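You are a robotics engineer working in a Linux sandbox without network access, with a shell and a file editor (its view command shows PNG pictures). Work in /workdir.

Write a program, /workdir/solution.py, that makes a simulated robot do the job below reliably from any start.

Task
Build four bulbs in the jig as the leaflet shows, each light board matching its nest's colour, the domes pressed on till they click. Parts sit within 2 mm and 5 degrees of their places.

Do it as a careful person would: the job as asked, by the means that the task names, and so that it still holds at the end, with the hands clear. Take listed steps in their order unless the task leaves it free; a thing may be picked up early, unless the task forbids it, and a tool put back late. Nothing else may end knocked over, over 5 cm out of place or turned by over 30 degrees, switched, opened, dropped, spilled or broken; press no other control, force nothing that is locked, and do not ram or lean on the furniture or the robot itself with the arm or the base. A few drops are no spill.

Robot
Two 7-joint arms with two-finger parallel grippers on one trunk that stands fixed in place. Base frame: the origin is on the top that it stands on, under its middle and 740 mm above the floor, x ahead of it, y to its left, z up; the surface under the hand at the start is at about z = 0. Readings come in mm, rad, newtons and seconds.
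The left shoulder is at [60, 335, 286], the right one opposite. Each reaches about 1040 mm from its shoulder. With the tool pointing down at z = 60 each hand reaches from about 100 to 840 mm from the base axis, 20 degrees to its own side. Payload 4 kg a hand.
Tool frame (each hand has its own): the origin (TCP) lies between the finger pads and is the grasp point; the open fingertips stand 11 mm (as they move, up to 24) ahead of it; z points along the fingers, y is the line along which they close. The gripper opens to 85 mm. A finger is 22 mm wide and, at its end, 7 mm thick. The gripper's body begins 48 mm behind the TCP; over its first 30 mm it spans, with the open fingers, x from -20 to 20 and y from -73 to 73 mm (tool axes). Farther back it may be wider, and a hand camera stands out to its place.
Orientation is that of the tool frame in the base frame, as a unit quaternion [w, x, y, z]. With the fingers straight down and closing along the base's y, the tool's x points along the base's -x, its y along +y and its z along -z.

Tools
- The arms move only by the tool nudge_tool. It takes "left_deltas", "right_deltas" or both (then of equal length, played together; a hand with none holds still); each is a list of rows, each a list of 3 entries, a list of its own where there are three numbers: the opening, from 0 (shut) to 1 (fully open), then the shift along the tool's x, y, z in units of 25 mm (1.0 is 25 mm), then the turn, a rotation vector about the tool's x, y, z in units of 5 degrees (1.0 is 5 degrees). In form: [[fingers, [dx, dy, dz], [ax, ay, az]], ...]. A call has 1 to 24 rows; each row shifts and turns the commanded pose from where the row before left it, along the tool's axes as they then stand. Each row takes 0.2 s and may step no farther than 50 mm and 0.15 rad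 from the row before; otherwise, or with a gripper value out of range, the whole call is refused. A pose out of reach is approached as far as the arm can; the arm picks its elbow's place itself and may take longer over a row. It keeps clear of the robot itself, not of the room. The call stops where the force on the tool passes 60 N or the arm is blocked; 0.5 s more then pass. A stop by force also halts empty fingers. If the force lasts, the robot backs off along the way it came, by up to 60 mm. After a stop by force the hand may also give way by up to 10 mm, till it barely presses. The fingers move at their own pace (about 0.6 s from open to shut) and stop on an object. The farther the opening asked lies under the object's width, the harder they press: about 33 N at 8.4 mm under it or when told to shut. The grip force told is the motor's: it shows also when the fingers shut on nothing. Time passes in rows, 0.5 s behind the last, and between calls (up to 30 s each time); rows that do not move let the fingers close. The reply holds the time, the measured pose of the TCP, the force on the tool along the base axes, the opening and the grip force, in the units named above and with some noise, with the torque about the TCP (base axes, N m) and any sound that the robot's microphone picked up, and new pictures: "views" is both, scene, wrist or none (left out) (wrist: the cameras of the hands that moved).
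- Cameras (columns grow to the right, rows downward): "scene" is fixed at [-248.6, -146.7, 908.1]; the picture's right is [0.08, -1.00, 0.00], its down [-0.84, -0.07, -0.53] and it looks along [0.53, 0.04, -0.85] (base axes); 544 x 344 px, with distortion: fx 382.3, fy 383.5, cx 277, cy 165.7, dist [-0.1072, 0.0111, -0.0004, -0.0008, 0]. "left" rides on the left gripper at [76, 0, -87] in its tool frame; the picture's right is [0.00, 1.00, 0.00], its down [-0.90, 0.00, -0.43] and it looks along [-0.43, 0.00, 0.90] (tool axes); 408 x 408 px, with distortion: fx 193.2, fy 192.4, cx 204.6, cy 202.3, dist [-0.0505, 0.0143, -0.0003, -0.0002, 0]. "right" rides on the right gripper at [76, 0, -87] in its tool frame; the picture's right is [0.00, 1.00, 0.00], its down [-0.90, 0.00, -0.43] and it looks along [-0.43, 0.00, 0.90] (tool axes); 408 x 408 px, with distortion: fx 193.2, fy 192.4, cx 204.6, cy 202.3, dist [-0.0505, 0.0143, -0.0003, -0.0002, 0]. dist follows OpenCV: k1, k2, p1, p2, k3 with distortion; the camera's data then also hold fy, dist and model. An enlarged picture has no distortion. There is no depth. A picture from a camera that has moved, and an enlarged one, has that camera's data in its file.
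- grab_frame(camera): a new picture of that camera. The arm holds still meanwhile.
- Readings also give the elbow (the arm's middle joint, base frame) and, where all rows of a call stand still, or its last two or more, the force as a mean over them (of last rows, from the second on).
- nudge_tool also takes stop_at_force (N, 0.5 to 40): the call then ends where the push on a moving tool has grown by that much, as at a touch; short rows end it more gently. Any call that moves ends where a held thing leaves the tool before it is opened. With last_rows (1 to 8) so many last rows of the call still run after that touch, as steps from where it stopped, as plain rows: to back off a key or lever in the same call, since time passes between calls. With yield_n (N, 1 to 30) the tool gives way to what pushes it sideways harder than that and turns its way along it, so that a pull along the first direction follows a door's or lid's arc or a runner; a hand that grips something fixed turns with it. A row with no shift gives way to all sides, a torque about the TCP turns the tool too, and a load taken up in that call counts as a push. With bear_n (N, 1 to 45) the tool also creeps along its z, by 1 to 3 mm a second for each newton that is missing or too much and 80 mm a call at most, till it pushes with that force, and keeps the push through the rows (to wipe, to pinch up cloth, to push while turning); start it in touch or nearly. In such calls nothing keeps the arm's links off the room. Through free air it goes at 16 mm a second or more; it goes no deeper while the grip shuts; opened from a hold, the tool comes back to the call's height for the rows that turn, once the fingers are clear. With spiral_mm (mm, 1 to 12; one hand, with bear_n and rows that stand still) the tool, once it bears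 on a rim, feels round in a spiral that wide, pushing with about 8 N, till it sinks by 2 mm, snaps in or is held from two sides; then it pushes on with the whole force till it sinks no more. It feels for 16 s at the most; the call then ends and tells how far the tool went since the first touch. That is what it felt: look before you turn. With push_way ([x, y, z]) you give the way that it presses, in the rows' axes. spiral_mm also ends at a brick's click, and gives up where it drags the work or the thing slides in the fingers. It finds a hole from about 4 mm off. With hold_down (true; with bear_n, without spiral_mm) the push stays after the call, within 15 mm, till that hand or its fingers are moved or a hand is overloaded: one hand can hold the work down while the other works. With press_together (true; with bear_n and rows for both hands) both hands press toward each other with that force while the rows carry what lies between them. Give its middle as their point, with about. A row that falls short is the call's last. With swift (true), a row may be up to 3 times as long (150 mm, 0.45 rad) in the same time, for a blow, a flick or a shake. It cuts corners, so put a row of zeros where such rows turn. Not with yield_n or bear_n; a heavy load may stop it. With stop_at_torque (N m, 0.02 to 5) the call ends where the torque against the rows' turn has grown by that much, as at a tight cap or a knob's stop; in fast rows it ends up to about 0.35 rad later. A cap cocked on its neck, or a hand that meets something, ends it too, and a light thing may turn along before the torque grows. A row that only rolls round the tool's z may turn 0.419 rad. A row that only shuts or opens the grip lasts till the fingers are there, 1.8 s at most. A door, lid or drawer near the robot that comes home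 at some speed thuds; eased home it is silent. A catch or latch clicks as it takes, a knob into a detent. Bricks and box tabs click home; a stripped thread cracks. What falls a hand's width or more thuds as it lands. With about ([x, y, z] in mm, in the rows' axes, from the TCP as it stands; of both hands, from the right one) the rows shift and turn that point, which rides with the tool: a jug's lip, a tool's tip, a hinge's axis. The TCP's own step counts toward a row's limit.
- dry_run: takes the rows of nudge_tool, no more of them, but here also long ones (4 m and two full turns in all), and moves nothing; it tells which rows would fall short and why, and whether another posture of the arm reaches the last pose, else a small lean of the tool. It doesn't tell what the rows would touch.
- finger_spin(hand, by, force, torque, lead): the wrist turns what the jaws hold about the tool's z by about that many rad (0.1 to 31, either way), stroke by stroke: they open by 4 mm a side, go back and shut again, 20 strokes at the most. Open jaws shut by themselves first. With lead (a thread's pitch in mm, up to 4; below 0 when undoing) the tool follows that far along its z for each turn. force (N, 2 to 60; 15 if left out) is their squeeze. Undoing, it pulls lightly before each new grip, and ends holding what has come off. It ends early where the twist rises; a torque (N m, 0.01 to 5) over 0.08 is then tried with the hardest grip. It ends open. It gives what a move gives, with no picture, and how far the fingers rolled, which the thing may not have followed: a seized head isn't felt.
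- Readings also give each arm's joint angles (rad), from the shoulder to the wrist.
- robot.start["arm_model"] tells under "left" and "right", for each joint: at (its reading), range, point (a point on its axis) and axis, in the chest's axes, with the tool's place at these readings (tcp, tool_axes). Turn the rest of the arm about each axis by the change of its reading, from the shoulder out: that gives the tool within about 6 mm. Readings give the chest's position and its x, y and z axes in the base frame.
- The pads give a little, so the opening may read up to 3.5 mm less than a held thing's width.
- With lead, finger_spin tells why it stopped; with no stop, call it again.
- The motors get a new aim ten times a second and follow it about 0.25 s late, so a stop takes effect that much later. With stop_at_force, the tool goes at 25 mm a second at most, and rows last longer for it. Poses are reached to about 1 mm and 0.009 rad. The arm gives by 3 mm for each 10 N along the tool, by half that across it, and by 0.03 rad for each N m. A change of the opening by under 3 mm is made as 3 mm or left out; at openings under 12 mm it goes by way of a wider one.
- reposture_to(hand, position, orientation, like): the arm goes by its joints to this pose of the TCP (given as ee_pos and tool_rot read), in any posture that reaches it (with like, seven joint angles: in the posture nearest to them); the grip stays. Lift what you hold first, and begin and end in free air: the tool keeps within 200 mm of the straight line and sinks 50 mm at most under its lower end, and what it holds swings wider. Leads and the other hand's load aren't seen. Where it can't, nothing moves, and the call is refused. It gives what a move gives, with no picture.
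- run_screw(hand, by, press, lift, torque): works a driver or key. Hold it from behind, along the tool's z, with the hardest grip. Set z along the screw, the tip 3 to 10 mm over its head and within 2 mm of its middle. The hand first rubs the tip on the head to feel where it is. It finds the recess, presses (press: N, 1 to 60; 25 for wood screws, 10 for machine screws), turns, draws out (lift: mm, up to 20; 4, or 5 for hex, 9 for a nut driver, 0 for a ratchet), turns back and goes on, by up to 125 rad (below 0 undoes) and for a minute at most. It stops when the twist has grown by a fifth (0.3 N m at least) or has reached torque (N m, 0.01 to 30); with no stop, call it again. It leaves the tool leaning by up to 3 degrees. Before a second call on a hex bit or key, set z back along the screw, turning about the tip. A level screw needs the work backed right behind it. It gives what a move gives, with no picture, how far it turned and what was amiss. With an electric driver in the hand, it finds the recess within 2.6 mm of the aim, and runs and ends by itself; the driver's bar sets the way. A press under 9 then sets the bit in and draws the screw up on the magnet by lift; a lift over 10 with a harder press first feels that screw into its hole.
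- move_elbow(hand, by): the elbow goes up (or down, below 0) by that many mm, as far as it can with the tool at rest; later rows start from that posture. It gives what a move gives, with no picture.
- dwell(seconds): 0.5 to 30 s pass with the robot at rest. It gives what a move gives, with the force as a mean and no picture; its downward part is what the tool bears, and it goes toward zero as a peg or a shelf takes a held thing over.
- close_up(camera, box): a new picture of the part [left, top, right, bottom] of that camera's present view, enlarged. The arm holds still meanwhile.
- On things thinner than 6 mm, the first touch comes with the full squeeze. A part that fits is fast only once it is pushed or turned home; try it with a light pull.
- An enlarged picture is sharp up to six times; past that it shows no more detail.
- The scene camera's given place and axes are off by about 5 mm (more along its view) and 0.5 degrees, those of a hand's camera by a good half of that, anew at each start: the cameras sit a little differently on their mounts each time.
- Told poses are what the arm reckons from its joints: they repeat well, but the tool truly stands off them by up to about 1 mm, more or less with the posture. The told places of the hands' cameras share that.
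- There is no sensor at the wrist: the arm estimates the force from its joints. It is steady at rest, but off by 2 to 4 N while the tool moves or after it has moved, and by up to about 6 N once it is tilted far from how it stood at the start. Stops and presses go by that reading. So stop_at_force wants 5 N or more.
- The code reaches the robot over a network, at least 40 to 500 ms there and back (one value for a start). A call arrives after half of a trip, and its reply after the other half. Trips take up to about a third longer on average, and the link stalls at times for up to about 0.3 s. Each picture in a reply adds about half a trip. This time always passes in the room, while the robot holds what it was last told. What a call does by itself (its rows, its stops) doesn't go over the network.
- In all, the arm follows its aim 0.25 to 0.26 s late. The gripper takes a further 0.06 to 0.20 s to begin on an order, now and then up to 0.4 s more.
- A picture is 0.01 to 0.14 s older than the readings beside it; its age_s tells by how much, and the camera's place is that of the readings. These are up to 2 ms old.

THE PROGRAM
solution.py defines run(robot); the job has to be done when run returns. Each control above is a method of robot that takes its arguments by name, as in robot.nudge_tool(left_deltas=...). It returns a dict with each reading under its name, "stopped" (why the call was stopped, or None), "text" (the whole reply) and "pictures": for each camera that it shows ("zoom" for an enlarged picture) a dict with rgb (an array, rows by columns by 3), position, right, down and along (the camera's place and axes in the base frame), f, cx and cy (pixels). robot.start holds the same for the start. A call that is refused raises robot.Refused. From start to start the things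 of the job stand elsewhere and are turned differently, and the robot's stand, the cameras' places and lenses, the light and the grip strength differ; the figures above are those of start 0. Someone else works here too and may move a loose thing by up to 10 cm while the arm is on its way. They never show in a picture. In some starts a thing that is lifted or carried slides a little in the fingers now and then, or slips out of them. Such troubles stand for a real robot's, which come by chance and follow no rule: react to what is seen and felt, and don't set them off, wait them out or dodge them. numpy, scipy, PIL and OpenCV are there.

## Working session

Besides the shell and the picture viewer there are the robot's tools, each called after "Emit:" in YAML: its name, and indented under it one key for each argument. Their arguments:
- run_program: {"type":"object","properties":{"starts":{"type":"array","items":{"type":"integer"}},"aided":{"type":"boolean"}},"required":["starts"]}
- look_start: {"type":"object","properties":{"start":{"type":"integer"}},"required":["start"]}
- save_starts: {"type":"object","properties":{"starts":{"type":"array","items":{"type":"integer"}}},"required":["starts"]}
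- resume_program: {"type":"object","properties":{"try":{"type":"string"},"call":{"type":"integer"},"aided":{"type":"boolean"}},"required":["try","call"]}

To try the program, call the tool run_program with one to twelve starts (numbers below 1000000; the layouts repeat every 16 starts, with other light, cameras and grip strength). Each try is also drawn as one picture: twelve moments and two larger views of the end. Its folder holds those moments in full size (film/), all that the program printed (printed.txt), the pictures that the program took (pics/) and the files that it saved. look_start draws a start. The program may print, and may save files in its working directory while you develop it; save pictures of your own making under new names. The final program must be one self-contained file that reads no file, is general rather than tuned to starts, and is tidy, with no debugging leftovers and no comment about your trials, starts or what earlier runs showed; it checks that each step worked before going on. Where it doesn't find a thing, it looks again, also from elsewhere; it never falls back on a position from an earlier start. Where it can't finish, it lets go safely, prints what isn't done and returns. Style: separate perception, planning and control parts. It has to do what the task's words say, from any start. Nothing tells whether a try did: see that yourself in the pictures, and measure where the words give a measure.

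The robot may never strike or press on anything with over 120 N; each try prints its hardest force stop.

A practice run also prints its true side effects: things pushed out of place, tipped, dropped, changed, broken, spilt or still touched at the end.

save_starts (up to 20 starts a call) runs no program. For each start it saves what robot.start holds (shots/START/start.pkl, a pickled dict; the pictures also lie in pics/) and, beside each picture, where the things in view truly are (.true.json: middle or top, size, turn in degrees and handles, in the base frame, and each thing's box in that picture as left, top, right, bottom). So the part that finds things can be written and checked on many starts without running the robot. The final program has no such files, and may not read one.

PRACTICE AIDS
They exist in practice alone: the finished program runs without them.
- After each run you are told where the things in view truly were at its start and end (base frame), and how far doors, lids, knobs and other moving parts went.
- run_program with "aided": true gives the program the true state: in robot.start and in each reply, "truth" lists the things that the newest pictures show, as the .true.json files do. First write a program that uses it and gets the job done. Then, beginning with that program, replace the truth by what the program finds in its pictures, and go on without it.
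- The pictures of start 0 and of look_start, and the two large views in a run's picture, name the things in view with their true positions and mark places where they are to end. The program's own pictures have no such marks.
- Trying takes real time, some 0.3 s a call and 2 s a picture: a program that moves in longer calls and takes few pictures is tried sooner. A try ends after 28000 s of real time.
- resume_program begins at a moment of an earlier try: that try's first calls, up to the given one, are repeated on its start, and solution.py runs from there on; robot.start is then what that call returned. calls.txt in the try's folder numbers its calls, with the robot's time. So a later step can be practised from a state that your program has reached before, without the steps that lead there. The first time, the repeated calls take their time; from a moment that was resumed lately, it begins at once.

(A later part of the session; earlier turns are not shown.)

```bash
cd /workdir && ls -la . src dev | head -100 && wc -l src/* && cat dev/build.sh
```

```text
.:
total 156
drwxr-xr-x  9 agent agent   4096 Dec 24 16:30 .
drwxr-xr-x 22 root  root    4096 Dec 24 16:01 ..
drwxr-xr-x  2 agent agent   4096 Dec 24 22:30 __pycache__
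drwxr-xr-x  4 agent agent   4096 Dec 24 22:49 dev
drwxr-xr-x  2 agent agent   4096 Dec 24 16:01 pics
drwxr-xr-x 78 agent agent   4096 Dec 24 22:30 runs
drwxr-xr-x 42 agent agent   4096 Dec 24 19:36 shots
-rw-r--r--  1 agent agent 118456 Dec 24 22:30 solution.py
drwxr-xr-x  2 agent agent   4096 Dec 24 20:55 src
drwxr-xr-x  3 agent agent   4096 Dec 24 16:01 start0

dev:
total 264
drwxr-xr-x 4 agent agent 4096 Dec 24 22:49 .
drwxr-xr-x 9 agent agent 4096 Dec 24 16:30 ..
-rw-r--r-- 1 agent agent 2751 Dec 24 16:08 base.py
-rwxr-xr-x 1 agent agent  237 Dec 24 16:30 build.sh
-rw-r--r-- 1 agent agent  756 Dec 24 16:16 cam.py
-rw-r--r-- 1 agent agent  841 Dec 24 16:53 crops.py
-rw-r--r-- 1 agent agent  239 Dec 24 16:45 data.py
-rw-r--r-- 1 agent agent  369 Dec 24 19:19 ed.py
-rw-r--r-- 1 agent agent 9587 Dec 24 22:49 fake.py
-rw-r--r-- 1 agent agent    0 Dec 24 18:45 fake_more.py
-rw-r--r-- 1 agent agent 2112 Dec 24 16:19 k2.py
-rw-r--r-- 1 agent agent 1714 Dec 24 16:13 kin.py
-rw-r--r-- 1 agent agent  691 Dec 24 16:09 mont.py
-rw-r--r-- 1 agent agent  754 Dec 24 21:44 pm.py
-rw-r--r-- 1 agent agent 1189 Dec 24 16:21 rect.py
-rw-r--r-- 1 agent agent 1864 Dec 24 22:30 resume.py
-rw-r--r-- 1 agent agent 1817 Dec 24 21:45 rp.py
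-rw-r--r-- 1 agent agent  819 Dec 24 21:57 slides.py
drwxr-xr-x 2 agent agent 4096 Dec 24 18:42 src_v1
drwxr-xr-x 2 agent agent 4096 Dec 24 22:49 src_v2
-rw-r--r-- 1 agent agent 1336 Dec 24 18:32 stats.py
-rw-r--r-- 1 agent agent  709 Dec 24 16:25 t1.py
-rw-r--r-- 1 agent agent 1893 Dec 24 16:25 t2.py
-rw-r--r-- 1 agent agent  960 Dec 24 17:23 t_bench.py
-rw-r--r-- 1 agent agent 2048 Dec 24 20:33 t_class.py
-rw-r--r-- 1 agent agent 1546 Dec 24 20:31 t_class2.py
-rw-r--r-- 1 agent agent 1413 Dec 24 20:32 t_class3.py
-rw-r--r-- 1 agent agent 1049 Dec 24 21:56 t_dome.py
-rw-r--r-- 1 agent agent 1317 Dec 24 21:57 t_dome2.py
-rw-r--r-- 1 agent agent 1088 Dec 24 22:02 t_dome3.py
-rw-r--r-- 1 agent agent  973 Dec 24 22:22 t_drv.py
-rw-r--r-- 1 agent agent 2615 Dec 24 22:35 t_flip.py
-rw-r--r-- 1 agent agent 1053 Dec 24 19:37 t_held.py
-rw-r--r-- 1 agent agent 2461 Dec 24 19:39 t_held2.py
-rw-r--r-- 1 agent agent 1235 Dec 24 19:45 t_held3.py
-rw-r--r-- 1 agent agent 1093 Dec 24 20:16 t_hollow.py
-rw-r--r-- 1 agent agent 1137 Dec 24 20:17 t_hollow2.py
-rw-r--r-- 1 agent agent 2271 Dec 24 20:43 t_hous.py
-rw-r--r-- 1 agent agent 1528 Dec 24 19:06 t_hover.py
-rw-r--r-- 1 agent agent  508 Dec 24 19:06 t_like.py
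-rw-r--r-- 1 agent agent  639 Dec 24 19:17 t_odd.py
-rw-r--r-- 1 agent agent 1723 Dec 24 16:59 t_parts.py
-rw-r--r-- 1 agent agent  751 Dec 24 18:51 t_path.py
-rw-r--r-- 1 agent agent 1914 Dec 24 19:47 t_placed.py
-rw-r--r-- 1 agent agent 3957 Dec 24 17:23 t_plan.py
-rw-r--r-- 1 agent agent 1160 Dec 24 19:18 t_ref.py
-rw-r--r-- 1 agent agent 2270 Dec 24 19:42 t_shape.py
-rw-r--r-- 1 agent agent 1919 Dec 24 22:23 t_slide.py
-rw-r--r-- 1 agent agent  314 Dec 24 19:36 t_start.py
-rw-r--r-- 1 agent agent  906 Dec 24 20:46 t_stock.py
-rw-r--r-- 1 agent agent 1169 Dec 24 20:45 t_tray.py
-rw-r--r-- 1 agent agent  889 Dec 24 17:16 t_why.py
-rw-r--r-- 1 agent agent 1070 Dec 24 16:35 truth.py
-rw-r--r-- 1 agent agent  953 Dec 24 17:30 util.py
-rw-r--r-- 1 agent agent  703 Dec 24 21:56 v_dome.py
-rw-r--r-- 1 agent agent  500 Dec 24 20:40 v_hover.py
-rw-r--r-- 1 agent agent  541 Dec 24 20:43 v_seed.py
-rw-r--r-- 1 agent agent  391 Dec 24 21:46 x_dome.py
-rw-r--r-- 1 agent agent 2894 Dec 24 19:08 x_drop.py
-rw-r--r-- 1 agent agent 4396 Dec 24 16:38 x_phys.py
-rw-r--r-- 1 agent agent  735 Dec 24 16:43 x_press.py
-rw-r--r-- 1 agent agent  808 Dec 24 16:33 x_survey.py
-rw-r--r-- 1 agent agent 1601 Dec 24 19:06 z_dev.py
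-rw-r--r-- 1 agent agent   22 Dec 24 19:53 z_press.py

src:
total 136
drwxr-xr-x 2 agent agent  4096 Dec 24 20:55 .
drwxr-xr-x 9 agent agent  4096 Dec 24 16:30 ..
-rw-r--r-- 1 agent agent  3156 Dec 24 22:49 a_head.py
-rw-r--r-- 1 agent agent 12432 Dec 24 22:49 b_models.py
-rw-r--r-- 1 agent agent  9097 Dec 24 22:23 c_fit.py
-rw-r--r-- 1 agent agent  8053 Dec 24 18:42 d_bench.py
-rw-r--r-- 1 agent agent 10553 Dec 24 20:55 d_parts.py
-rw-r--r-- 1 agent agent  6581 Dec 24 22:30 e_close.py
-rw-r--r-- 1 agent agent  8962 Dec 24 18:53 f_kin.py
-rw-r--r-- 1 agent agent 22528 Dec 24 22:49 g_plan.py
-rw-r--r-- 1 agent agent  6785 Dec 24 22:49 h_arm.py
-rw-r--r-- 1 agent agent 22556 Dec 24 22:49 i_job.py
   118 src/a_head.py
   281 src/b_models.py
   179 src/c_fit.py
   161 src/d_bench.py
   205 src/d_parts.py
   128 src/e_close.py
   172 src/f_kin.py
   444 src/g_plan.py
   149 src/h_arm.py
   432 src/i_job.py
  2269 total
#!/bin/bash
# usage: build.sh [extra files]  -> solution.py
cd /workdir; cat src/*.py "$@" | python3 -c "import sys; sys.stdout.write(sys.stdin.read().rstrip()+'\n')" > solution.py; python3 -m py_compile solution.py && wc -l solution.py
```

```bash
cd /workdir && cat src/i_job.py
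```

```text
# ======================================================================================
# The job: getting about, and finding things
# ======================================================================================

SURVEY_SPOTS, SURVEY_HEIGHT = ((450, -250), (630, -380), (240, -110), (170, 130)), 330.0
FINGER_FREE_BOXES = ((0, 0, 228, 228), (180, 0, 408, 228))


class Mover:
    """Takes the arms from place to place, one at a time, with the other one out of the way."""

    def __init__(self, planner):
        self.planner = planner

    def travel(self, arm, joints, floor, pose=None):
        path = self.planner.path(arm, joints, floor)
        for via in path[:-1]:
            arm.swing(via)
        arm.swing(path[-1], pose)

    def park(self, arm, floor=CLUTTER_HEIGHT):
        if np.abs(arm.joints - arm.rest)[:6].max() > 0.15:
            self.travel(arm, np.append(arm.rest[:6], arm.joints[6]), floor)

    def go(self, arm, station, floor=CLUTTER_HEIGHT):
        """Swings the arm to a station's upper pose."""
        self.park(self.planner.other(arm), floor)
        try:
            self.travel(arm, station.joints, floor, station.hover)
        except Setback:
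            self.planner.bar(arm, station)
            raise

    def lift(self, arm, height, slant=0.0):
        """Raises the hand, plumb at first, by as much of this height as its joints allow."""
        shifts = np.linspace(1, 0, 5)[:, None] * (height * UP + slant)
        pos, rot = arm.kinematics.forward(np.tile(arm.joints, (5, 1)))[:2]
        reached = arm.kinematics.follow(np.tile(arm.joints, (5, 1)), pos, pos + shifts, rot)[1]
        shift = shifts[reached.argmax()]
        arm.glide(arm.aim.shifted(min(shift[2], PLUMB_RISE) * UP), arm.aim.shifted(shift), step=15)

    def rise(self, arm, slant=0.0):
        """Lifts the hand till fingers and load are clear of the things on the table."""
        spheres = np.vstack([finger_spheres(arm.opening)] + ([part_spheres(arm.load)] if arm.load else []))
        height = self.planner.hover_height(arm.pose.pos) - arm.pose.apply(spheres[:, :3])[:, 2].min()
        if height > 3:
            self.lift(arm, height, slant)


class Scout:
    """Finds the things on the bench with the hands' cameras."""

    def __init__(self, planner, mover):
        self.planner, self.mover, self.bench, self.arms = planner, mover, planner.bench, planner.arms
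        self.facings = itertools.cycle(np.radians([135, 0, 225, 90, 315, 180, 45, 270]))

    def prepare(self):
        """Learns where everything is, and how the cameras sit."""
        right, left = self.arms
        views = self.survey(right)
        for arm in self.arms:
            arm.rest = self.planner.parking(arm)
        close_views, poses = self.calibrate(right)
        for view in views:
            view.camera = view.told @ right.correction
        find_bench(views, self.bench)
        along = poses[-1].pos - poses[0].pos
        self.bench.jig = standing(*(poses[0].pos + along / 2)[:2], 0, np.arctan2(along[1], along[0]))
        self.bench.nests = [Nest(pose, self.read_label(k, views + close_views)) for k, pose in enumerate(poses)]
        take_stock(self.bench, views)
        note("stock", [n.colour for n in self.bench.nests], *[f"\n   {p.kind} {p.colour or ''} {p.middle} {np.degrees(p.tilt):.0f} {p.score:.2f}" for p in self.bench.parts])
        views, _ = self.calibrate(left)
        left.tint = table_tint(views + [View(left.lens)])

    def survey(self, arm):
        """Looks down on the table from high up, if need be from more sides, till jig and leaflet are found."""
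        pictures, floor = [], SURVEY_HEIGHT - 60
        for each in self.arms:
            self.mover.lift(each, 60)
        for yaw in np.radians([135, 90, -45]):
            for spot in SURVEY_SPOTS:
                tool = Pose(np.array([*spot, SURVEY_HEIGHT]), tool_axes(yaw))
                stations = self.planner.stations(arm, self.planner.room(arm, FULL_OPENING, floor=floor), [tool])
                with suppress(Setback):
                    self.mover.go(arm, nearest(arm, [s for s in stations if abs(s.joints[2]) < 0.1] or stations), floor)
                    pictures += [arm.picture(box) for box in FINGER_FREE_BOXES]
            if pictures:
                arm.tint = table_tint(pictures)
                find_bench([sort_colours(view, arm.tint) for view in pictures], self.bench)
            if self.bench.jig and self.bench.leaflet:
                return pictures
        raise Setback("the jig and the leaflet can't be found")

    def calibrate(self, arm):
        """Looks at the nests from several sides, to learn their places and how the camera sits."""
        middle, along, views, sides = self.bench.jig.apply(30 * UP), self.bench.jig.rot[:, 0], [], []
        for distance in (250, 215, 235, 200, 260, 220, 240):
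            stations = [station for station in self.planner.viewpoints(arm, middle, distance)
                        if all(angle_between(station.tool.rot[:, 1], side) > 1.2 for side in sides[-2:])]
            with suppress(Setback):
                self.mover.go(arm, nearest(arm, stations))
                sides.append(arm.pose.rot[:, 1])
                views.append(arm.look_at(middle, 130))
            if len(views) >= 3:
                correction, poses, miss = calibrate(views, nest_row(*middle[:2], np.arctan2(along[1], along[0])))
                note("calib", arm.side, correction and (correction.pos, np.degrees(Rotation.from_matrix(correction.rot).as_rotvec())), miss, poses[0].pos, poses[3].pos)
                if miss < 0.6:
                    arm.correction = correction
                    return views, poses
        raise Setback(f"the {arm.side} camera can't make out the nests")

    def read_label(self, k, views):
        """The colour of nest k's label; where the views don't tell, it is looked at from nearer by."""
        for _ in range(4):
            if colour := label_colour(views, self.bench.jig, k):
                return colour
            with suppress(Setback):
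                views = [self.view_of(self.bench.jig.apply(label_points(k).mean(0)), 220, self.arms[:1])]
        raise Setback(f"the colour of nest {k + 1} can't be read")

    def view_of(self, point, distance, arms=None, half=None):
        """A new picture of a point, taken from another side each time as far as may be."""
        def viewpoints(arm):
            return [replace(station, cost=station.cost + 0.3 * station.tool.rot[:, 0] @ facing)
                    for station in self.planner.viewpoints(arm, point, distance)]

        facing = heading(next(self.facings))
        arm, station = best_of(arms or self.arms, viewpoints)
        arm.set_opening(FULL_OPENING)
        self.mover.go(arm, station)
        return arm.look_at(point, half or distance / 2)

    def look_round(self, point):
        """Takes stock of what lies round a point."""
        with suppress(Setback):
            take_stock(self.bench, [self.view_of(point * [1, 1, 0], 330)])
            note("look round", point, [f"{p.kind} {p.middle} {np.degrees(p.tilt):.0f} {p.score:.2f}" for p in self.bench.parts if flat_distance(p.middle, point) < 200])

    def lookouts(self, near):
        """Spots that cover the table twice over, the nearest ones to a point first."""
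        spots = [near]
        for shift in (0, 110):
            points = grid(np.arange(-220, 1000, 220) + shift, np.arange(-770, 450, 220) + shift, [0])
            points = points[(self.bench.from_edge(points) > 0) & (self.bench.to_tall(points + 10 * UP) > 0)]
            spots += sorted(points, key=lambda point: flat_distance(point, near))
        return spots


# ======================================================================================
# The job: handling one part
# ======================================================================================

FIT_TOLERANCE, MISSING_DEPTH = 1.8, 4.5
HARDEST_PUSH, PRESSES_PER_PART = 32.0, 4


class Handler:
    """Takes parts, puts them in their places and checks that they are there."""

    def __init__(self, planner, mover):
        self.planner, self.mover, self.bench, self.arms = planner, mover, planner.bench, planner.arms

    def take(self, carry):
        """Looks at the part from above, and grasps it where it truly is."""
        arm, planned = carry.arm, carry.part
        arm.set_opening(carry.opening)
        self.mover.go(arm, carry.pick)
        take_stock(self.bench, [arm.look_at(planned.middle, 75)])
        self.bench.parts = [part for part in self.bench.parts if part is not planned]
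        part = sighting_of(planned, self.bench.parts)
        if not part:
            self.planner.bar(arm, carry.pick)
            raise Lost(planned, f"the {planned.kind} isn't where it was")
        tool = moved_with(carry.pick.tool, planned, part)
        note("  seen", part.middle - planned.middle, f"score {part.score:.2f}")
        stations = self.planner.picks(arm, part, [tool], carry.opening)
        if differ(tool, carry.pick.tool, 15, 0.3) or not stations or stations[0].cost > carry.pick.cost + 2:
            raise Setback(f"the {part.kind} needs another grip")
        self.bench.parts.remove(part)
        self.pick_up(replace(carry, part=part, pick=replace(stations[0], joints=carry.pick.joints)))

    def pick_up(self, carry):
        """Comes down on the part from above its station, grasps it and lifts it."""
        arm, part, tool = carry.arm, carry.part, carry.pick.tool
        try:
            if arm.feel_to(carry.pick.hover, tool.shifted(PLUMB_RISE * UP), tool):
                raise Lost(part, f"the fingers met something on the way to the {part.kind}")
            arm.grasp(part)
            note("  grasped", f"width {arm.width:.1f} force {arm.reading('grip_force'):.0f}", "lag", arm.pose.pos - arm.aim.pos)
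        except Setback:
            self.planner.bar(arm, carry.pick)
            arm.set_opening(max(carry.opening, arm.width + 4))
            raise
        finally:
            self.mover.rise(arm, carry.pick.slant)

    def sight_seat(self, arm, nest):
        """Sees the load and its seat in one picture; returns the seat, and the tool pose that lets the load go."""
        seat, held = SEATS[arm.load.kind], arm.held
        view = arm.look_at(held.middle - 8 * UP, 50)
        held.pose = fit_held(view, held, arm.pose)
        arm.load.pose = arm.pose.inverse() @ held.pose
        place = fit_seat(view, nest, hand_cover(view, arm.pose, arm.width, held)).shifted(seat.base * UP)
        upright = turn_onto(held.pose.axis, UP) @ arm.pose.rot
        tool = Pose(place.pos - upright @ arm.load.pose.pos, upright)
        return place, tool.shifted(drop_needed(arm.load, tool, nest.pose.pos[2] + seat.clear) * UP)

    def insert(self, arm, nest):
        """Lowers the load into its seat, and lets it go."""
        kind, seat = arm.load.kind, SEATS[arm.load.kind]
        self.mover.go(arm, nearest(arm, self.planner.seatings(arm, arm.load, nest)))
        rim = nest.pose.pos[2] + seat.rim
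        for _ in range(3):
            if arm.feel_to(arm.aim.shifted((rim + 14 - arm.held.pose.pos[2]) * UP)):
                raise Setback(f"the {kind} met something over its nest")
            place, tool = self.sight_seat(arm, nest)
            ready = tool.shifted(max(3, rim + 5 - (tool @ arm.load.pose).pos[2]) * UP)
            arm.feel_to(arm.aim_for(ready))
            arm.feel_to(arm.aim_for(ready.shifted(-2.5 * UP)), arm.aim_for(tool.shifted(-0.7 * UP)), step=2.5)
            note("  down", "end", arm.pose.pos - tool.pos, "F", arm.reading("force"))
            if arm.pose.pos[2] - tool.pos[2] < seat.slack:
                nest.put(replace(arm.release(), pose=place))
                self.mover.rise(arm)
                if kind in PLAIN_SUPPORT and shows_seated(arm.look_at(nest.unchecked.middle, 48), nest.unchecked) and not DEV.get("press"):
                    nest.unchecked = None
                return
        raise Setback(f"the {kind} doesn't go into its seat")

    def press_home(self, nest):
        """Presses the nest's last part home, which also tells whether it is there and sits straight."""
        part = nest.unchecked
        while nest.unchecked and nest.presses < PRESSES_PER_PART:
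            if nest.presses and part.kind != "driver":
                self.centre(part)
            proud, clicked = self.press(*best_of(self.arms, lambda arm: self.planner.presses(arm, nest, part)), part.kind)
            if proud < -MISSING_DEPTH:
                nest.strike_off()
                raise Lost(part, f"the {part.kind} isn't in its seat")
            if clicked or proud < FIT_TOLERANCE and (part.kind != "dome" or nest.presses):
                nest.unchecked = None
            nest.presses += 1

    def press(self, arm, station, kind):
        """Presses with the fingertips, on a dome till it clicks; returns how far the part stands proud, and the click."""
        def proud():
            return arm.pose.pos[2] - station.tool.pos[2]

        arm.set_opening(SEATS[kind].spread)
        self.mover.go(arm, station)
        if not arm.feel_to(station.tool.shifted(8 * UP)):
            arm.feel_to(station.tool.shifted(-7 * UP), step=2.5)
        resting, clicked = arm.reading("force")[2], False
        first = proud()
        for _ in range(12):
            push = arm.reading("force")[2] - resting
            if clicked or push > HARDEST_PUSH or proud() < (-MISSING_DEPTH if kind == "dome" else FIT_TOLERANCE):
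                break
            clicked = bool(arm.glide(arm.aim.shifted(-2 * UP)).get("heard"))
        height = proud()
        note("  press", kind, f"first {first:.1f} last {height:.1f} clicked {clicked} push {arm.reading('force')[2] - resting:.0f}")
        self.mover.rise(arm)
        return height, clicked and height < 3

    def centre(self, part):
        """Pinches a part in its seat from two sides in turn, so that a crooked one slips into place."""
        width, closing = HOLDS[part.kind].width, UP
        for _ in range(2):
            tools = [tool for tool in grips(part, NEST_FLOOR)[0] if abs(tool.rot[:, 1] @ closing) < 0.55]
            arm, station = best_of(self.arms, lambda arm: self.planner.picks(arm, part, tools, width + 16))
            arm.set_opening(width + 16)
            self.mover.go(arm, station)
            if not arm.feel_to(station.tool.shifted(PLUMB_RISE * UP), station.tool.shifted(UP)):
                arm.set_opening(width - 4)
                arm.set_opening(width + RELEASE_GAP)
            self.mover.rise(arm)
            closing = station.tool.rot[:, 1]

    def turn_over(self, giver):
        """Hands a part that was taken upside down to the other arm, which takes it from its top; returns that arm."""
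        taker = self.planner.other(giver)
        give, take = self.planner.meeting(giver)
        note("  meet", give.tool.pos, give.tool.axis, f"cost {give.cost:.1f} {take.cost:.1f}")
        self.mover.go(giver, give)
        taker.set_opening(HOLDS[giver.load.kind].width + 16)
        self.mover.travel(taker, take.joints, CLUTTER_HEIGHT, take.hover)
        try:
            giver.glide(give.tool, step=10)
            taker.feel_to(taker.aim_for(giver.pose @ give.tool.inverse() @ take.tool))
            taker.grasp(giver.held)
            note("  taken over", f"width {taker.width:.1f} {giver.width:.1f}", taker.reading("force"))
            giver.release()
        finally:
            if not taker.load:
                taker.set_opening(FULL_OPENING)
            taker.glide(take.hover, step=10)
            giver.glide(give.hover, step=10)
        return taker

    def set_aside(self, arm, nests):
        """Puts the load down on a free spot of the table."""
        station = self.planner.best_aside(arm, nests)
        note("  aside", station.tool.pos, f"lean {np.degrees(angle_between(station.tool.axis, -UP)):.0f} rest {np.degrees(arm.load.carried_by(station.tool).tilt):.0f} cost {station.cost:.1f}")
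        self.mover.go(arm, station)
        if not arm.feel_to(station.tool.shifted(8 * UP)):
            arm.feel_to(arm.aim_for(station.tool.shifted(-0.5 * UP)), step=2.5)
        self.bench.parts.insert(0, settled(arm.release()))
        self.mover.rise(arm)


# ======================================================================================
# The job: the leaflet's steps
# ======================================================================================

STEPS = ("housing", "driver", "sink", "board", "dome")
TRIES_PER_STEP, COSTLIEST_CARRY = 18, 7.0


class Job:
    def __init__(self, robot):
        readings = dict(robot.start)
        self.arms = [Arm(robot, side, readings) for side in ("right", "left")]
        self.bench = Bench([arm.kinematics.points[0, :2] for arm in self.arms])
        self.planner = Planner(self.bench, self.arms)
        self.mover = Mover(self.planner)
        self.scout = Scout(self.planner, self.mover)
        self.handler = Handler(self.planner, self.mover)

    def open_nests(self, kind):
        return [nest for nest in self.bench.nests if len(nest.holds) == STEPS.index(kind) and not nest.unchecked]

    def candidates(self, kind):
        """The surest parts for this step, one for each open nest at most, with the nests that they may go to."""
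        nests, found = self.open_nests(kind), []
        for colour in sorted({nest.colour for nest in nests}) if kind == "board" else [None]:
            wanted = [nest for nest in nests if colour in (None, nest.colour)]
            parts = [part for part in self.bench.parts if (part.kind, part.colour) == (kind, colour)]
            found += [(part, wanted) for part in parts[:len(wanted)]]
        return found

    def next_carry(self, kind):
        """A carry to a nest, the part with the least choice first; else one that makes a part easier to take."""
        candidates = self.candidates(kind)
        options = list(filter(None, (self.planner.carries(part, nests) for part, nests in candidates)))
        if easy := [carries for carries in options if carries[0].cost < COSTLIEST_CARRY]:
            return max(easy, key=lambda carries: carries[-1].cost - carries[0].cost - 3 * len(carries))[0]
        direct = min((carries[0] for carries in options), key=lambda carry: carry.cost, default=None)
        for part, _ in candidates:
            for aside in self.planner.carries(part, [None]):
                return direct if direct and direct.cost < aside.cost + 4 else aside
        neighbours = [other for part, _ in candidates for other in self.bench.parts
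                      if other is not part and flat_distance(other.middle, part.middle) < 80]
        return direct or next((carry for other in neighbours for carry in self.planner.carries(other, [None])), None)

    def supply(self, kind):
        """Takes one more part of this kind to its nest, or on the way there."""
        carry = self.next_carry(kind)
        if not carry:
            self.planner.barred.clear()
            part, _ = self.candidates(kind)[0]
            self.bench.parts.remove(part)
            raise Lost(part, f"there is no way to grasp the {kind} as it seems to lie")
        note(kind, carry.part.middle, f"tilt {np.degrees(carry.part.tilt):.0f}", carry.arm.side, carry.nest and self.bench.nests.index(carry.nest), f"cost {carry.cost:.1f} lean {np.degrees(angle_between(carry.pick.tool.axis, -UP)):.0f} slant {np.linalg.norm(carry.pick.slant):.0f}")
        self.handler.take(carry)
        if carry.nest:
            self.handler.insert(carry.arm, carry.nest)
        elif carry.part.upside_down:
            self.handler.set_aside(self.handler.turn_over(carry.arm), self.open_nests(kind))
        else:
            self.handler.set_aside(carry.arm, self.open_nests(kind))

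    def step(self, kind):
        """Gives every nest that is ready for it a part of this kind."""
        self.planner.barred.clear()
        lookouts = self.scout.lookouts(self.bench.jig.pos)
        for _ in range(TRIES_PER_STEP):
            try:
                for nest in self.bench.nests:
                    if nest.unchecked and nest.unchecked.kind == kind:
                        self.handler.press_home(nest)
                while lookouts and len(self.candidates(kind)) < len(self.open_nests(kind)):
                    self.bench.tumbled.add(kind)
                    self.scout.look_round(lookouts.pop(0))
                if not self.candidates(kind):
                    return
                self.supply(kind)
            except Setback as setback:
                note("SETBACK", setback)
                self.free_hands()
                if isinstance(setback, Lost):
                    self.bench.tumbled.add(setback.part.kind)
                    lookouts = self.scout.lookouts(setback.part.middle)
                    self.scout.look_round(lookouts.pop(0))
                if isinstance(setback, Dropped):
                    self.suspect_nest(setback.part)

    def suspect_nest(self, part):
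        """A part that slipped out over a nest may have fallen into it, so that has to be checked."""
        for nest in self.open_nests(part.kind):
            if flat_distance(nest.pose.pos, part.middle) < 30 and part.colour in (None, nest.colour):
                nest.put(replace(part, pose=nest.pose.shifted(SEATS[part.kind].base * UP)))

    def free_hands(self):
        """Lifts the hands clear of everything, and puts down what they hold."""
        for arm, _ in itertools.product(self.arms, range(3)):
            with suppress(Setback):
                self.mover.rise(arm)
                if arm.load:
                    self.handler.set_aside(arm, self.open_nests(arm.load.kind))

    def undone(self):
        found = [f"the {nest.unchecked.kind} of bulb {k + 1} isn't home"
                 for k, nest in enumerate(self.bench.nests) if nest.unchecked]
        return found + [f"bulb {k + 1} lacks its {', '.join(STEPS[len(nest.holds):])}"
                        for k, nest in enumerate(self.bench.nests) if len(nest.holds) < len(STEPS)]


def run(robot):
    job = Job(robot)
    DEV["job"] = job
    try:
        job.scout.prepare()
    except Setback as setback:
        print(f"No bulb is built: {setback}.")
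        return
    for kind in STEPS:
        job.step(kind)
    job.free_hands()
    for arm in job.arms:
        with suppress(Setback):
            job.mover.park(arm)
    note("end", [len(nest.holds) for nest in job.bench.nests])
    print(f"Not done: {'; '.join(job.undone())}." if job.undone() else "Four bulbs are built.")
```

```bash
cd /workdir && cat src/a_head.py src/b_models.py src/h_arm.py
```

```text
"""Builds four bulbs in the jig, step by step as the leaflet shows.

The file has five parts: models of the things, perception, planning, control and the job itself.
Lengths are in mm, angles in rad, forces in N; places are in the base frame unless said otherwise.
"""
import itertools
from contextlib import suppress
from dataclasses import dataclass, field, replace
from functools import cached_property

import cv2
import numpy as np
from scipy.ndimage import binary_fill_holes
from scipy.optimize import least_squares
from scipy.sparse.csgraph import dijkstra
from scipy.spatial.transform import Rotation

# ======================================================================================
# Geometry
# ======================================================================================

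X, Y, UP = np.eye(3)
TOOL_DOWN = np.diag([-1.0, 1.0, -1.0])


class Setback(Exception):
    """A step didn't work; the job goes on with another try."""


class Lost(Setback):
    """A part isn't where it was thought to be."""

    def __init__(self, part, message):
        super().__init__(message)
        self.part = part


class Dropped(Lost):
    """The fingers are empty, though they should hold a part."""


def unit(v):
    return v / np.maximum(np.linalg.norm(v, axis=-1, keepdims=True), 1e-12)


def wrap(angle):
    return (angle + np.pi) % (2 * np.pi) - np.pi


def turn(rotvec):
    return Rotation.from_rotvec(rotvec).as_matrix()


def heading(angle):
    return np.array([np.cos(angle), np.sin(angle), 0.0])


def bearing(direction):
    return np.arctan2(direction[1], direction[0])


def angle_between(a, b):
    return float(np.arccos(np.clip(unit(a) @ unit(b), -1, 1)))


def turn_onto(a, b):
    """The smallest rotation that takes direction a to direction b."""
    return turn(unit(np.cross(a, b) + 1e-12 * X) * angle_between(a, b))


def tool_axes(yaw, pitch=0.0):
    """Tool axes for a hand whose camera looks toward the heading yaw; pitch lifts the fingertips that way."""
    return turn(yaw * UP) @ TOOL_DOWN @ turn(-pitch * Y)


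def flat_distance(a, b):
    return float(np.linalg.norm((a - b)[:2]))


@dataclass
class Pose:
    """A frame: its origin, and its axes as the columns of rot."""
    pos: np.ndarray
    rot: np.ndarray

    def __matmul__(self, other):
        return Pose(self.apply(other.pos), self.rot @ other.rot)

    def apply(self, points):
        return points @ self.rot.T + self.pos

    def local(self, points):
        return (points - self.pos) @ self.rot

    def inverse(self):
        return Pose(-self.pos @ self.rot, self.rot.T)

    def shifted(self, by):
        return Pose(self.pos + by, self.rot)

    @property
    def axis(self):
        return self.rot[:, 2]


def differ(a, b, distance, angle):
    """Whether two poses are farther apart, or more turned, than this."""
    return np.linalg.norm(a.pos - b.pos) > distance or Rotation.from_matrix(a.rot.T @ b.rot).magnitude() > angle


def standing(x, y, z=0.0, angle=0.0):
    return Pose(np.array([x, y, z], float), turn(angle * UP))


def grid(*axes):
    return np.stack(np.meshgrid(*axes), -1).reshape(-1, len(axes)).astype(float)


# ======================================================================================
# Models of the things
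# ======================================================================================

class Shape:
    """A round body, given by the (radius, height) outline of its half section, anticlockwise.

    Above the height round_to the outline only bounds the body, and gives no edges. Edges are seen to within blur.
    """
    CELL = 0.25

    def __init__(self, outline, creases=(), round_to=np.inf, blur=0.25):
        self.outline, self.round_to, self.blur = np.array(outline, float), round_to, blur
        self.creases = np.array(creases, float).reshape(-1, 2)
        self.radius, self.height = self.outline.max(0)
        mirrored = self.outline * [-1, 1]
        width = int((self.radius + 2) / self.CELL)
        solid = np.zeros((int((self.height + 4) / self.CELL), 2 * width), np.uint8)
        for half in (self.outline, mirrored):
            cv2.fillPoly(solid, [np.round((half + [0, 2]) / self.CELL + [width, 0]).astype(np.int32)], 1)
        self.solid = cv2.erode(solid, np.ones((3, 3), np.uint8))[:, width:].astype(bool)

    def contains(self, points):
        row = np.round((points[..., 2] + 2) / self.CELL).astype(int).clip(0, self.solid.shape[0] - 1)
        col = np.round(np.hypot(points[..., 0], points[..., 1]) / self.CELL).astype(int)
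        return self.solid[row, col.clip(0, self.solid.shape[1] - 1)]

    def edges(self, eye, spacing):
        """Points and directions of the creases and outlines that are seen from eye (own frame)."""
        points, directions = [], []
        side = np.diff(self.outline, axis=0)
        length = np.linalg.norm(side, axis=1)
        normal = side[:, ::-1] * [1, -1] / length[:, None]
        level = (normal * (self.outline[:-1] - [0, eye[2]])).sum(1)
        away, bearing = np.hypot(eye[0], eye[1]) + 1e-9, np.arctan2(eye[1], eye[0])

        def add_ring(radius, height, between=None):
            phi = np.linspace(-np.pi, np.pi, max(8, int(2 * np.pi * radius / spacing)), endpoint=False)
            if between:
                facing = [normal[k, 0] * away * np.cos(phi) > level[k] for k in between]
                phi = phi[facing[0] != facing[1]]
            c, s = np.cos(phi + bearing), np.sin(phi + bearing)
            points.append(np.stack([radius * c, radius * s, height + 0 * c], 1))
            directions.append(np.stack([-s, c, 0 * c], 1))

        for radius, height in self.creases:
            add_ring(radius, height)
        for k in range(1, len(side)):
            if not (np.abs(self.creases - self.outline[k]).sum(1) < 0.1).any():
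                add_ring(*self.outline[k], between=(k - 1, k))
        for k in np.flatnonzero((normal[:, 0] > 0.05) & (np.abs(level) < np.abs(normal[:, 0]) * away)):
            count = max(1, int(length[k] / spacing))
            along = self.outline[k] + side[k] * (np.arange(count)[:, None] + 0.5) / count
            for sign in (-1, 1):
                out = heading(bearing + sign * np.arccos(level[k] / (normal[k, 0] * away)))
                points.append(along[:, :1] * out + along[:, 1:] * UP)
                directions.append(np.tile(unit(side[k, 0] * out + side[k, 1] * UP), (count, 1)))
        points, directions = np.vstack(points), np.vstack(directions)
        sight = unit(eye - points)
        hidden = self.contains(points[:, None] + sight[:, None] * np.arange(0.8, 70, 0.8)[:, None]).any(1)
        keep = ~hidden & (np.abs((sight * directions).sum(1)) < 0.97) & (points[:, 2] <= self.round_to)
        return points[keep], directions[keep]


def dome_outline():
    arc = np.radians(np.arange(0, 91, 7.5))
    return [(0, 30), (23.5, 20), (23.5, 0), (26.3, 0), (26.8, 8.3), *zip(27.1 * np.cos(arc), 16.5 + 28 * np.sin(arc))]


SHAPES = {
    "nest": Shape([(13.5, 0), (19, 0), (19, 22), (15, 22), (13.5, 20), (13.5, 0)],
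                  [(19, 22), (15, 22), (13.5, 20)]),
    "housing": Shape([(0, 0), (4, 0), (11.7, 6), (11.7, 25.7), (13.5, 25.8), (17.5, 36), (26, 53), (26, 56), (23.1, 56),
                      (23.1, 61.2), (22.4, 62), (21.3, 62), (20.5, 61.2), (20.5, 56), (17.5, 56),
                      (10.5, 26), (10.5, 14), (0, 14)],
                     [(13.5, 25.8), (26, 56), (22.4, 62), (21.3, 62), (20.5, 56), (17.5, 56)]),
    "driver": Shape([(0, 0), (7.7, 0), (9.8, 2.2), (9.8, 29.3), (8.6, 30), (8.6, 39), (0, 39)], [(9.8, 29.3)], 29.5),
    "sink": Shape([(0, 9), (17.5, 9), (17.5, 0), (19, 0), (20, 13.7), (18.6, 13.7), (17.5, 12.3), (17.5, 11), (0, 11)],
                  [(17.5, 9), (17.5, 0), (19, 0), (20, 13.7), (18.6, 13.7), (17.5, 11)]),
    "board": Shape([(0, 0), (16.9, 0), (16.9, 1.4), (6.9, 1.4), (6.9, 12.2), (6.2, 12.9), (0, 12.9)],
                   [(16.9, 1.4), (6.2, 12.9), (6.9, 1.4)]),
    "dome": Shape(dome_outline(), [(23.5, 0), (26.3, 0)], blur=0.45),
}

# Tilts, in degrees, at which the parts are laid out, and at which they can come to rest after a fall.
SUPPLIED_TILTS = {"housing": (0, 63, 74), "driver": (0,), "sink": (0,), "board": (0,), "dome": (0,)}
RESTING_TILTS = {"housing": (0, 63, 74, 180), "driver": (0, 90), "sink": (0, 90, 180), "board": (0, 133, 180),
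                 "dome": (0, 160, 180)}

NEST_FLOOR, NEST_PITCH = 10.0, 80.0
JIG_PLATE, LABEL_OFFSET = ((-170, -52), (170, 32)), -38.0
TRAY_PLATE, TRAY_FLOOR, TRAY_TOP = ((-74, -74), (74, 74)), 6.0, 24.0
LEAFLET_WIDTH, LEAFLET_TOP, LEAFLET_DEPTH = 420.0, (149.0, 257.0), 175.0
FINGER_HALF_WIDTH, FULL_OPENING = 11.0, 85.0


def fingertip_reach(opening):
    """How far the fingertips stand ahead of the TCP."""
    return 24.0 - 57.0 + np.sqrt(57.0 ** 2 - (opening / 2 - 5.8) ** 2)


def rim_points(kind, count):
    """Points on the rims that span a part, in its own frame."""
    outline = SHAPES[kind].outline
    rims = outline[cv2.convexHull(outline.astype(np.float32), returnPoints=False)[:, 0]]
    return np.array([r * heading(a) + z * UP for r, z in rims for a in np.arange(count) * 2 * np.pi / count])


RIMS = {kind: rim_points(kind, 16) for kind in RESTING_TILTS}


def resting_pose(kind, tilt, yaw):
    """How a part lies on a level top, tilted toward the heading yaw, with its middle over the origin."""
    rot = turn(yaw * UP) @ turn(tilt * Y)
    pos = -rot[:, 2] * SHAPES[kind].height / 2
    pos[2] = -(RIMS[kind] @ rot[2]).min()
    return Pose(pos, rot)


def to_box(points, low, high):
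    beyond = np.maximum(np.array(low) - points, points - np.array(high))
    return np.linalg.norm(np.maximum(beyond, 0), axis=-1) + np.minimum(beyond.max(-1), 0)


def to_cylinder(points, radius, bottom, top):
    section = np.stack([np.hypot(points[..., 0], points[..., 1]), points[..., 2]], -1)
    return to_box(section, (-radius, bottom), (radius, top))


def to_rod(points, start, end, radius):
    start, along = np.array(start, float), np.subtract(end, start)
    share = np.clip((points - start) @ along / (along @ along), 0, 1)
    return np.linalg.norm(points - start - share[..., None] * along, axis=-1) - radius


def to_trunk(points):
    """Distance to the robot's trunk: a foot, a bracket, a leaning mast and its head."""
    return np.minimum.reduce([
        to_cylinder(points, 52, -50, 47), to_cylinder(points, 42, 0, 90),
        to_box(points, (-116, -29, 82), (80, 29, 110)),
        to_rod(points, (0, 0, 107), (-112, 0, 830), 21), to_rod(points, (-108, -40, 840), (-108, 40, 840), 80)])


def to_leaflet(points):
    back, top = LEAFLET_TOP
    front = points[..., 1:] @ unit(np.array([-top, back]))
    bounds = to_box(points, (-LEAFLET_WIDTH / 2, -5, -50), (LEAFLET_WIDTH / 2, LEAFLET_DEPTH, top + 5))
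    return np.maximum(front, bounds)


def to_tray(points):
    (left, near), (right, far) = TRAY_PLATE
    return np.minimum(to_box(points, (left, near, -50), (right, far, TRAY_FLOOR)),
                      to_cylinder(np.abs(points) - [40, 40, 0], 19.5, -50, TRAY_TOP))


def to_jig(points):
    (left, near), (right, far) = JIG_PLATE
    folded = points.copy()
    folded[..., 0] = np.abs(np.abs(points[..., 0]) - NEST_PITCH) - NEST_PITCH / 2
    return np.minimum(to_box(points, (left, near, -50), (right, far, NEST_FLOOR)),
                      to_cylinder(folded, 19, 0, NEST_FLOOR + SHAPES["nest"].height))


@dataclass(eq=False)
class Part:
    kind: str
    pose: Pose
    colour: str = None
    score: float = 0.0

    @property
    def middle(self):
        return self.pose.apply(SHAPES[self.kind].height / 2 * UP)

    @property
    def bulk(self):
        return self.pose.apply(0.65 * SHAPES[self.kind].height * UP)

    @property
    def tilt(self):
        return angle_between(self.pose.axis, UP)

    @property
    def upright(self):
        return self.tilt < 0.1

    @property
    def lying(self):
        return np.sin(self.tilt) > 0.1

    @property
    def upside_down(self):
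        return self.tilt > 1.9

    def distance(self, points):
        local, shape = self.pose.local(points), SHAPES[self.kind]
        if self.kind == "housing":
            return np.minimum.reduce([to_cylinder(local, 26, 44, 62), to_cylinder(local, 21.5, 30, 44),
                                      to_cylinder(local, 15.5, 0, 30)])
        if self.kind == "dome":
            return np.maximum(to_rod(local, (0, 0, 0), (0, 0, 17), 27.5), -local[..., 2])
        if self.kind == "board":
            return np.minimum(to_cylinder(local, 17, 0, 2), to_cylinder(local, 7, 0, shape.height))
        return to_cylinder(local, shape.radius, 0, shape.height + (self.kind == "driver"))


def settled(part, tilt=None, floor=0.0):
    """The part after it has come to rest at this tilt, or else at the nearest one that it can."""
    if tilt is None:
        tilt = min(np.radians(RESTING_TILTS[part.kind]), key=lambda each: abs(each - part.tilt))
    pose = resting_pose(part.kind, tilt, bearing(part.pose.axis))
    return Part(part.kind, pose.shifted(part.middle * [1, 1, 0] + floor * UP), part.colour, score=1.0)


@dataclass(eq=False)
class Nest:
    """A nest, the parts that it holds by their kinds, and the last of them while that is yet to be checked."""
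    pose: Pose
    colour: str
    holds: dict = field(default_factory=dict)
    unchecked: Part = None
    presses: int = 0

    def put(self, part):
        self.holds[part.kind] = self.unchecked = part
        self.presses = 0

    def strike_off(self):
        del self.holds[self.unchecked.kind]
        self.unchecked = None


@dataclass
class Bench:
    """What is known of the bench. The y axes of wall and leaflet point into them; top outlines the table."""
    columns: list
    leaflet: Pose = None
    wall: Pose = None
    jig: Pose = None
    tray: Pose = None
    top: np.ndarray = field(default_factory=lambda: np.zeros((0, 2), np.float32))
    nests: list = field(default_factory=list)
    parts: list = field(default_factory=list)
    tumbled: set = field(default_factory=set)

    @property
    def built(self):
        return [part for nest in self.nests for part in nest.holds.values()]

    def lacks(self, kind):
        return any(kind not in nest.holds for nest in self.nests)

    def to_tall(self, points):
        """Distance to the trunk, the arms' columns, the leaflet and the wall."""
        distances = [to_trunk(points)] + [to_cylinder(points - [x, y, 0], 52, -50, 290) for x, y in self.columns]
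        if self.leaflet:
            distances += [to_leaflet(self.leaflet.local(points)), -self.wall.local(points)[..., 1]]
        return np.minimum.reduce(distances)

    def to_jig(self, points):
        return to_jig(self.jig.local(points)) if self.jig else np.full(points.shape[:-1], np.inf)

    def to_tray(self, points):
        return to_tray(self.tray.local(points)) if self.tray else np.full(points.shape[:-1], np.inf)

    def from_edge(self, points):
        """How far points lie inside the table's outline."""
        return np.array([cv2.pointPolygonTest(self.top, (float(x), float(y)), True) for x, y, _ in points])

    def floor_at(self, point):
        """The height of the level top under a point."""
        under = point * [1, 1, 0] - 20 * UP
        return TRAY_FLOOR if self.to_tray(under) < -8 else NEST_FLOOR if self.to_jig(under) < -4 else 0.0

    def stack_under(self, part):
        """The built parts that a loose one lies on."""
        return [built for nest in self.nests for built in nest.holds.values()
                if flat_distance(nest.pose.pos, part.middle) < 20]


# ======================================================================================
# Control: one arm, its gripper and its camera
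# ======================================================================================

class Arm:
    """Moves one arm, and keeps the pose that it was told to take (aim) beside the measured one."""
    ROW_SHIFT, ROW_TURN, ROWS = 30.0, 0.1, 24
    TOUCH, SQUEEZE = 8.0, 8.0

    def __init__(self, robot, side, readings):
        self.robot, self.side, self.readings = robot, side, readings
        self.kinematics = Kinematics(robot.start["arm_model"][side], np.array(readings["chest position"], float))
        self.aim = self.pose
        self.opening = FULL_OPENING
        self.lens = robot.start["pictures"][side]
        self.mount = self.pose.inverse() @ camera_frame(self.lens)
        self.correction, self.tint, self.load = None, None, None
        self.rest = self.tucked()

    def reading(self, name):
        return np.array(self.readings[f"{self.side}_{name}"], float)

    @property
    def pose(self):
        return Pose(self.reading("ee_pos"), Rotation.from_quat(np.roll(self.reading("tool_rot"), -1)).as_matrix())

    @property
    def joints(self):
        return self.reading("joint angles")

    @property
    def width(self):
        return float(self.reading("width"))

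    @property
    def held(self):
        """The load where it is now, in the base frame."""
        return self.load and self.load.carried_by(self.pose)

    def tucked(self):
        """A posture with the upper arm upright and the hand drawn in, toward where it is now."""
        reach = self.pose.pos - self.kinematics.points[0]
        bearing = self.kinematics.sense * np.arctan2(reach[1], reach[0])
        return np.append(bearing, TUCKED[1:])

    def call(self, control, **arguments):
        try:
            reply = getattr(self.robot, control)(**arguments)
        except self.robot.Refused as refusal:
            raise Setback(f"{control} was refused: {refusal}") from refusal
        self.readings.update(reply)
        return reply

    def rows_to(self, targets, step):
        rows, pose = [], self.aim
        for target in targets:
            shift = target.pos - pose.pos
            twist = Rotation.from_matrix(pose.rot.T @ target.rot).as_rotvec()
            count = max(1, int(np.ceil(max(np.linalg.norm(shift) / step, np.linalg.norm(twist) / self.ROW_TURN))))
            for i in range(count):
                along = shift @ pose.rot @ turn(twist * i / count) / count
                rows.append([self.opening / FULL_OPENING, (along / 25).tolist(),
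                             (np.degrees(twist) / count / 5).tolist()])
            pose = target
        return rows

    def glide(self, *targets, step=ROW_SHIFT, **options):
        """Moves the tool in straight lines; returns the last reply."""
        rows = self.rows_to(targets, step)
        for first in range(0, len(rows), self.ROWS):
            reply = self.call("nudge_tool", **{f"{self.side}_deltas": rows[first:first + self.ROWS]}, **options)
            if reply["stopped"]:
                self.aim = self.pose
                break
        else:
            self.aim = targets[-1]
        self.check_load()
        return reply

    def feel_to(self, *targets, step=5.0):
        """Glides until the tool touches something; returns whether it did."""
        return bool(self.glide(*targets, step=step, stop_at_force=self.TOUCH)["stopped"])

    def aim_for(self, pose):
        """The aim that brings the measured pose to this one, with the arm's present lag."""
        now = self.pose
        return Pose(pose.pos + self.aim.pos - now.pos, pose.rot @ now.rot.T @ self.aim.rot)

    def swing(self, joints, pose=None, splits=2):
        """Goes by the joints to a posture; pose is the exact tool pose there.

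        If that is refused it goes in shorter stretches, and those at last by tool moves.
        """
        pose = pose or self.kinematics.pose(joints)
        try:
            reply = self.call("reposture_to", hand=self.side, position=pose.pos.tolist(), like=joints.tolist(),
                              orientation=np.roll(Rotation.from_matrix(pose.rot).as_quat(), 1).tolist())
        except Setback:
            note("  refused", self.joints, joints)
            if splits:
                self.swing((self.joints + joints) / 2, None, splits - 1)
                return self.swing(joints, pose, splits - 1)
            reply = self.glide(*[self.kinematics.pose(via) for via in pieces(self.joints, joints, 0.08, 7)[:-1]], pose)
        arrived = not reply["stopped"] and not differ(self.pose, pose, 6, 0.06)
        self.aim = pose if arrived else self.pose
        self.check_load()
        if not arrived or np.abs(self.joints - joints).max() > 0.5:
            raise Setback(f"the {self.side} arm didn't arrive: {reply['stopped']}")

    def set_opening(self, opening):
        if abs(opening - self.opening) > 0.5:
            self.opening = float(np.clip(opening, 0, FULL_OPENING))
            self.glide(self.aim)

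    def grasp(self, part):
        """Shuts the fingers on a part that stands between them."""
        self.set_opening(hold_for(part, self.pose).width - self.SQUEEZE)
        self.load = as_load(part, self.pose)
        self.load.pose.pos[1] -= self.load.pose.apply(self.load.hold.pinch * UP)[1]
        self.check_load()

    def release(self):
        """Opens the fingers; returns the part where it was let go."""
        part, width, self.load = self.held, self.load.hold.width, None
        self.set_opening(width + RELEASE_GAP)
        return part

    def check_load(self):
        """The fingers' opening tells whether the load is still between them."""
        if self.load and not -4.5 < self.width - self.load.hold.width < 2.5:
            part, self.load = self.held, None
            raise Dropped(part, f"the {part.kind} isn't in the {self.side} hand; the opening is {self.width:.1f} mm")

    def picture(self, box):
        reply = self.call("close_up", camera=self.side, box=[int(round(v)) for v in box])
        view = View(reply["pictures"]["zoom"], self.correction)
        view.cover = hand_cover(view, self.pose, self.width)
        return view if self.tint is None else sort_colours(view, self.tint)

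    def look_at(self, point, half):
        """An enlarged picture of what lies within half mm of point."""
        local = (self.pose @ self.mount).local(point)
        size = self.lens["rgb"].shape[0]
        pixel = self.lens["f"] * local[:2] / local[2] + [self.lens["cx"], self.lens["cy"]]
        half = np.clip(self.lens["f"] * half / local[2], size / 12, size / 2)
        pixel = np.clip(pixel, half, size - half)
        return self.picture([*(pixel - half), *(pixel + half)])
```

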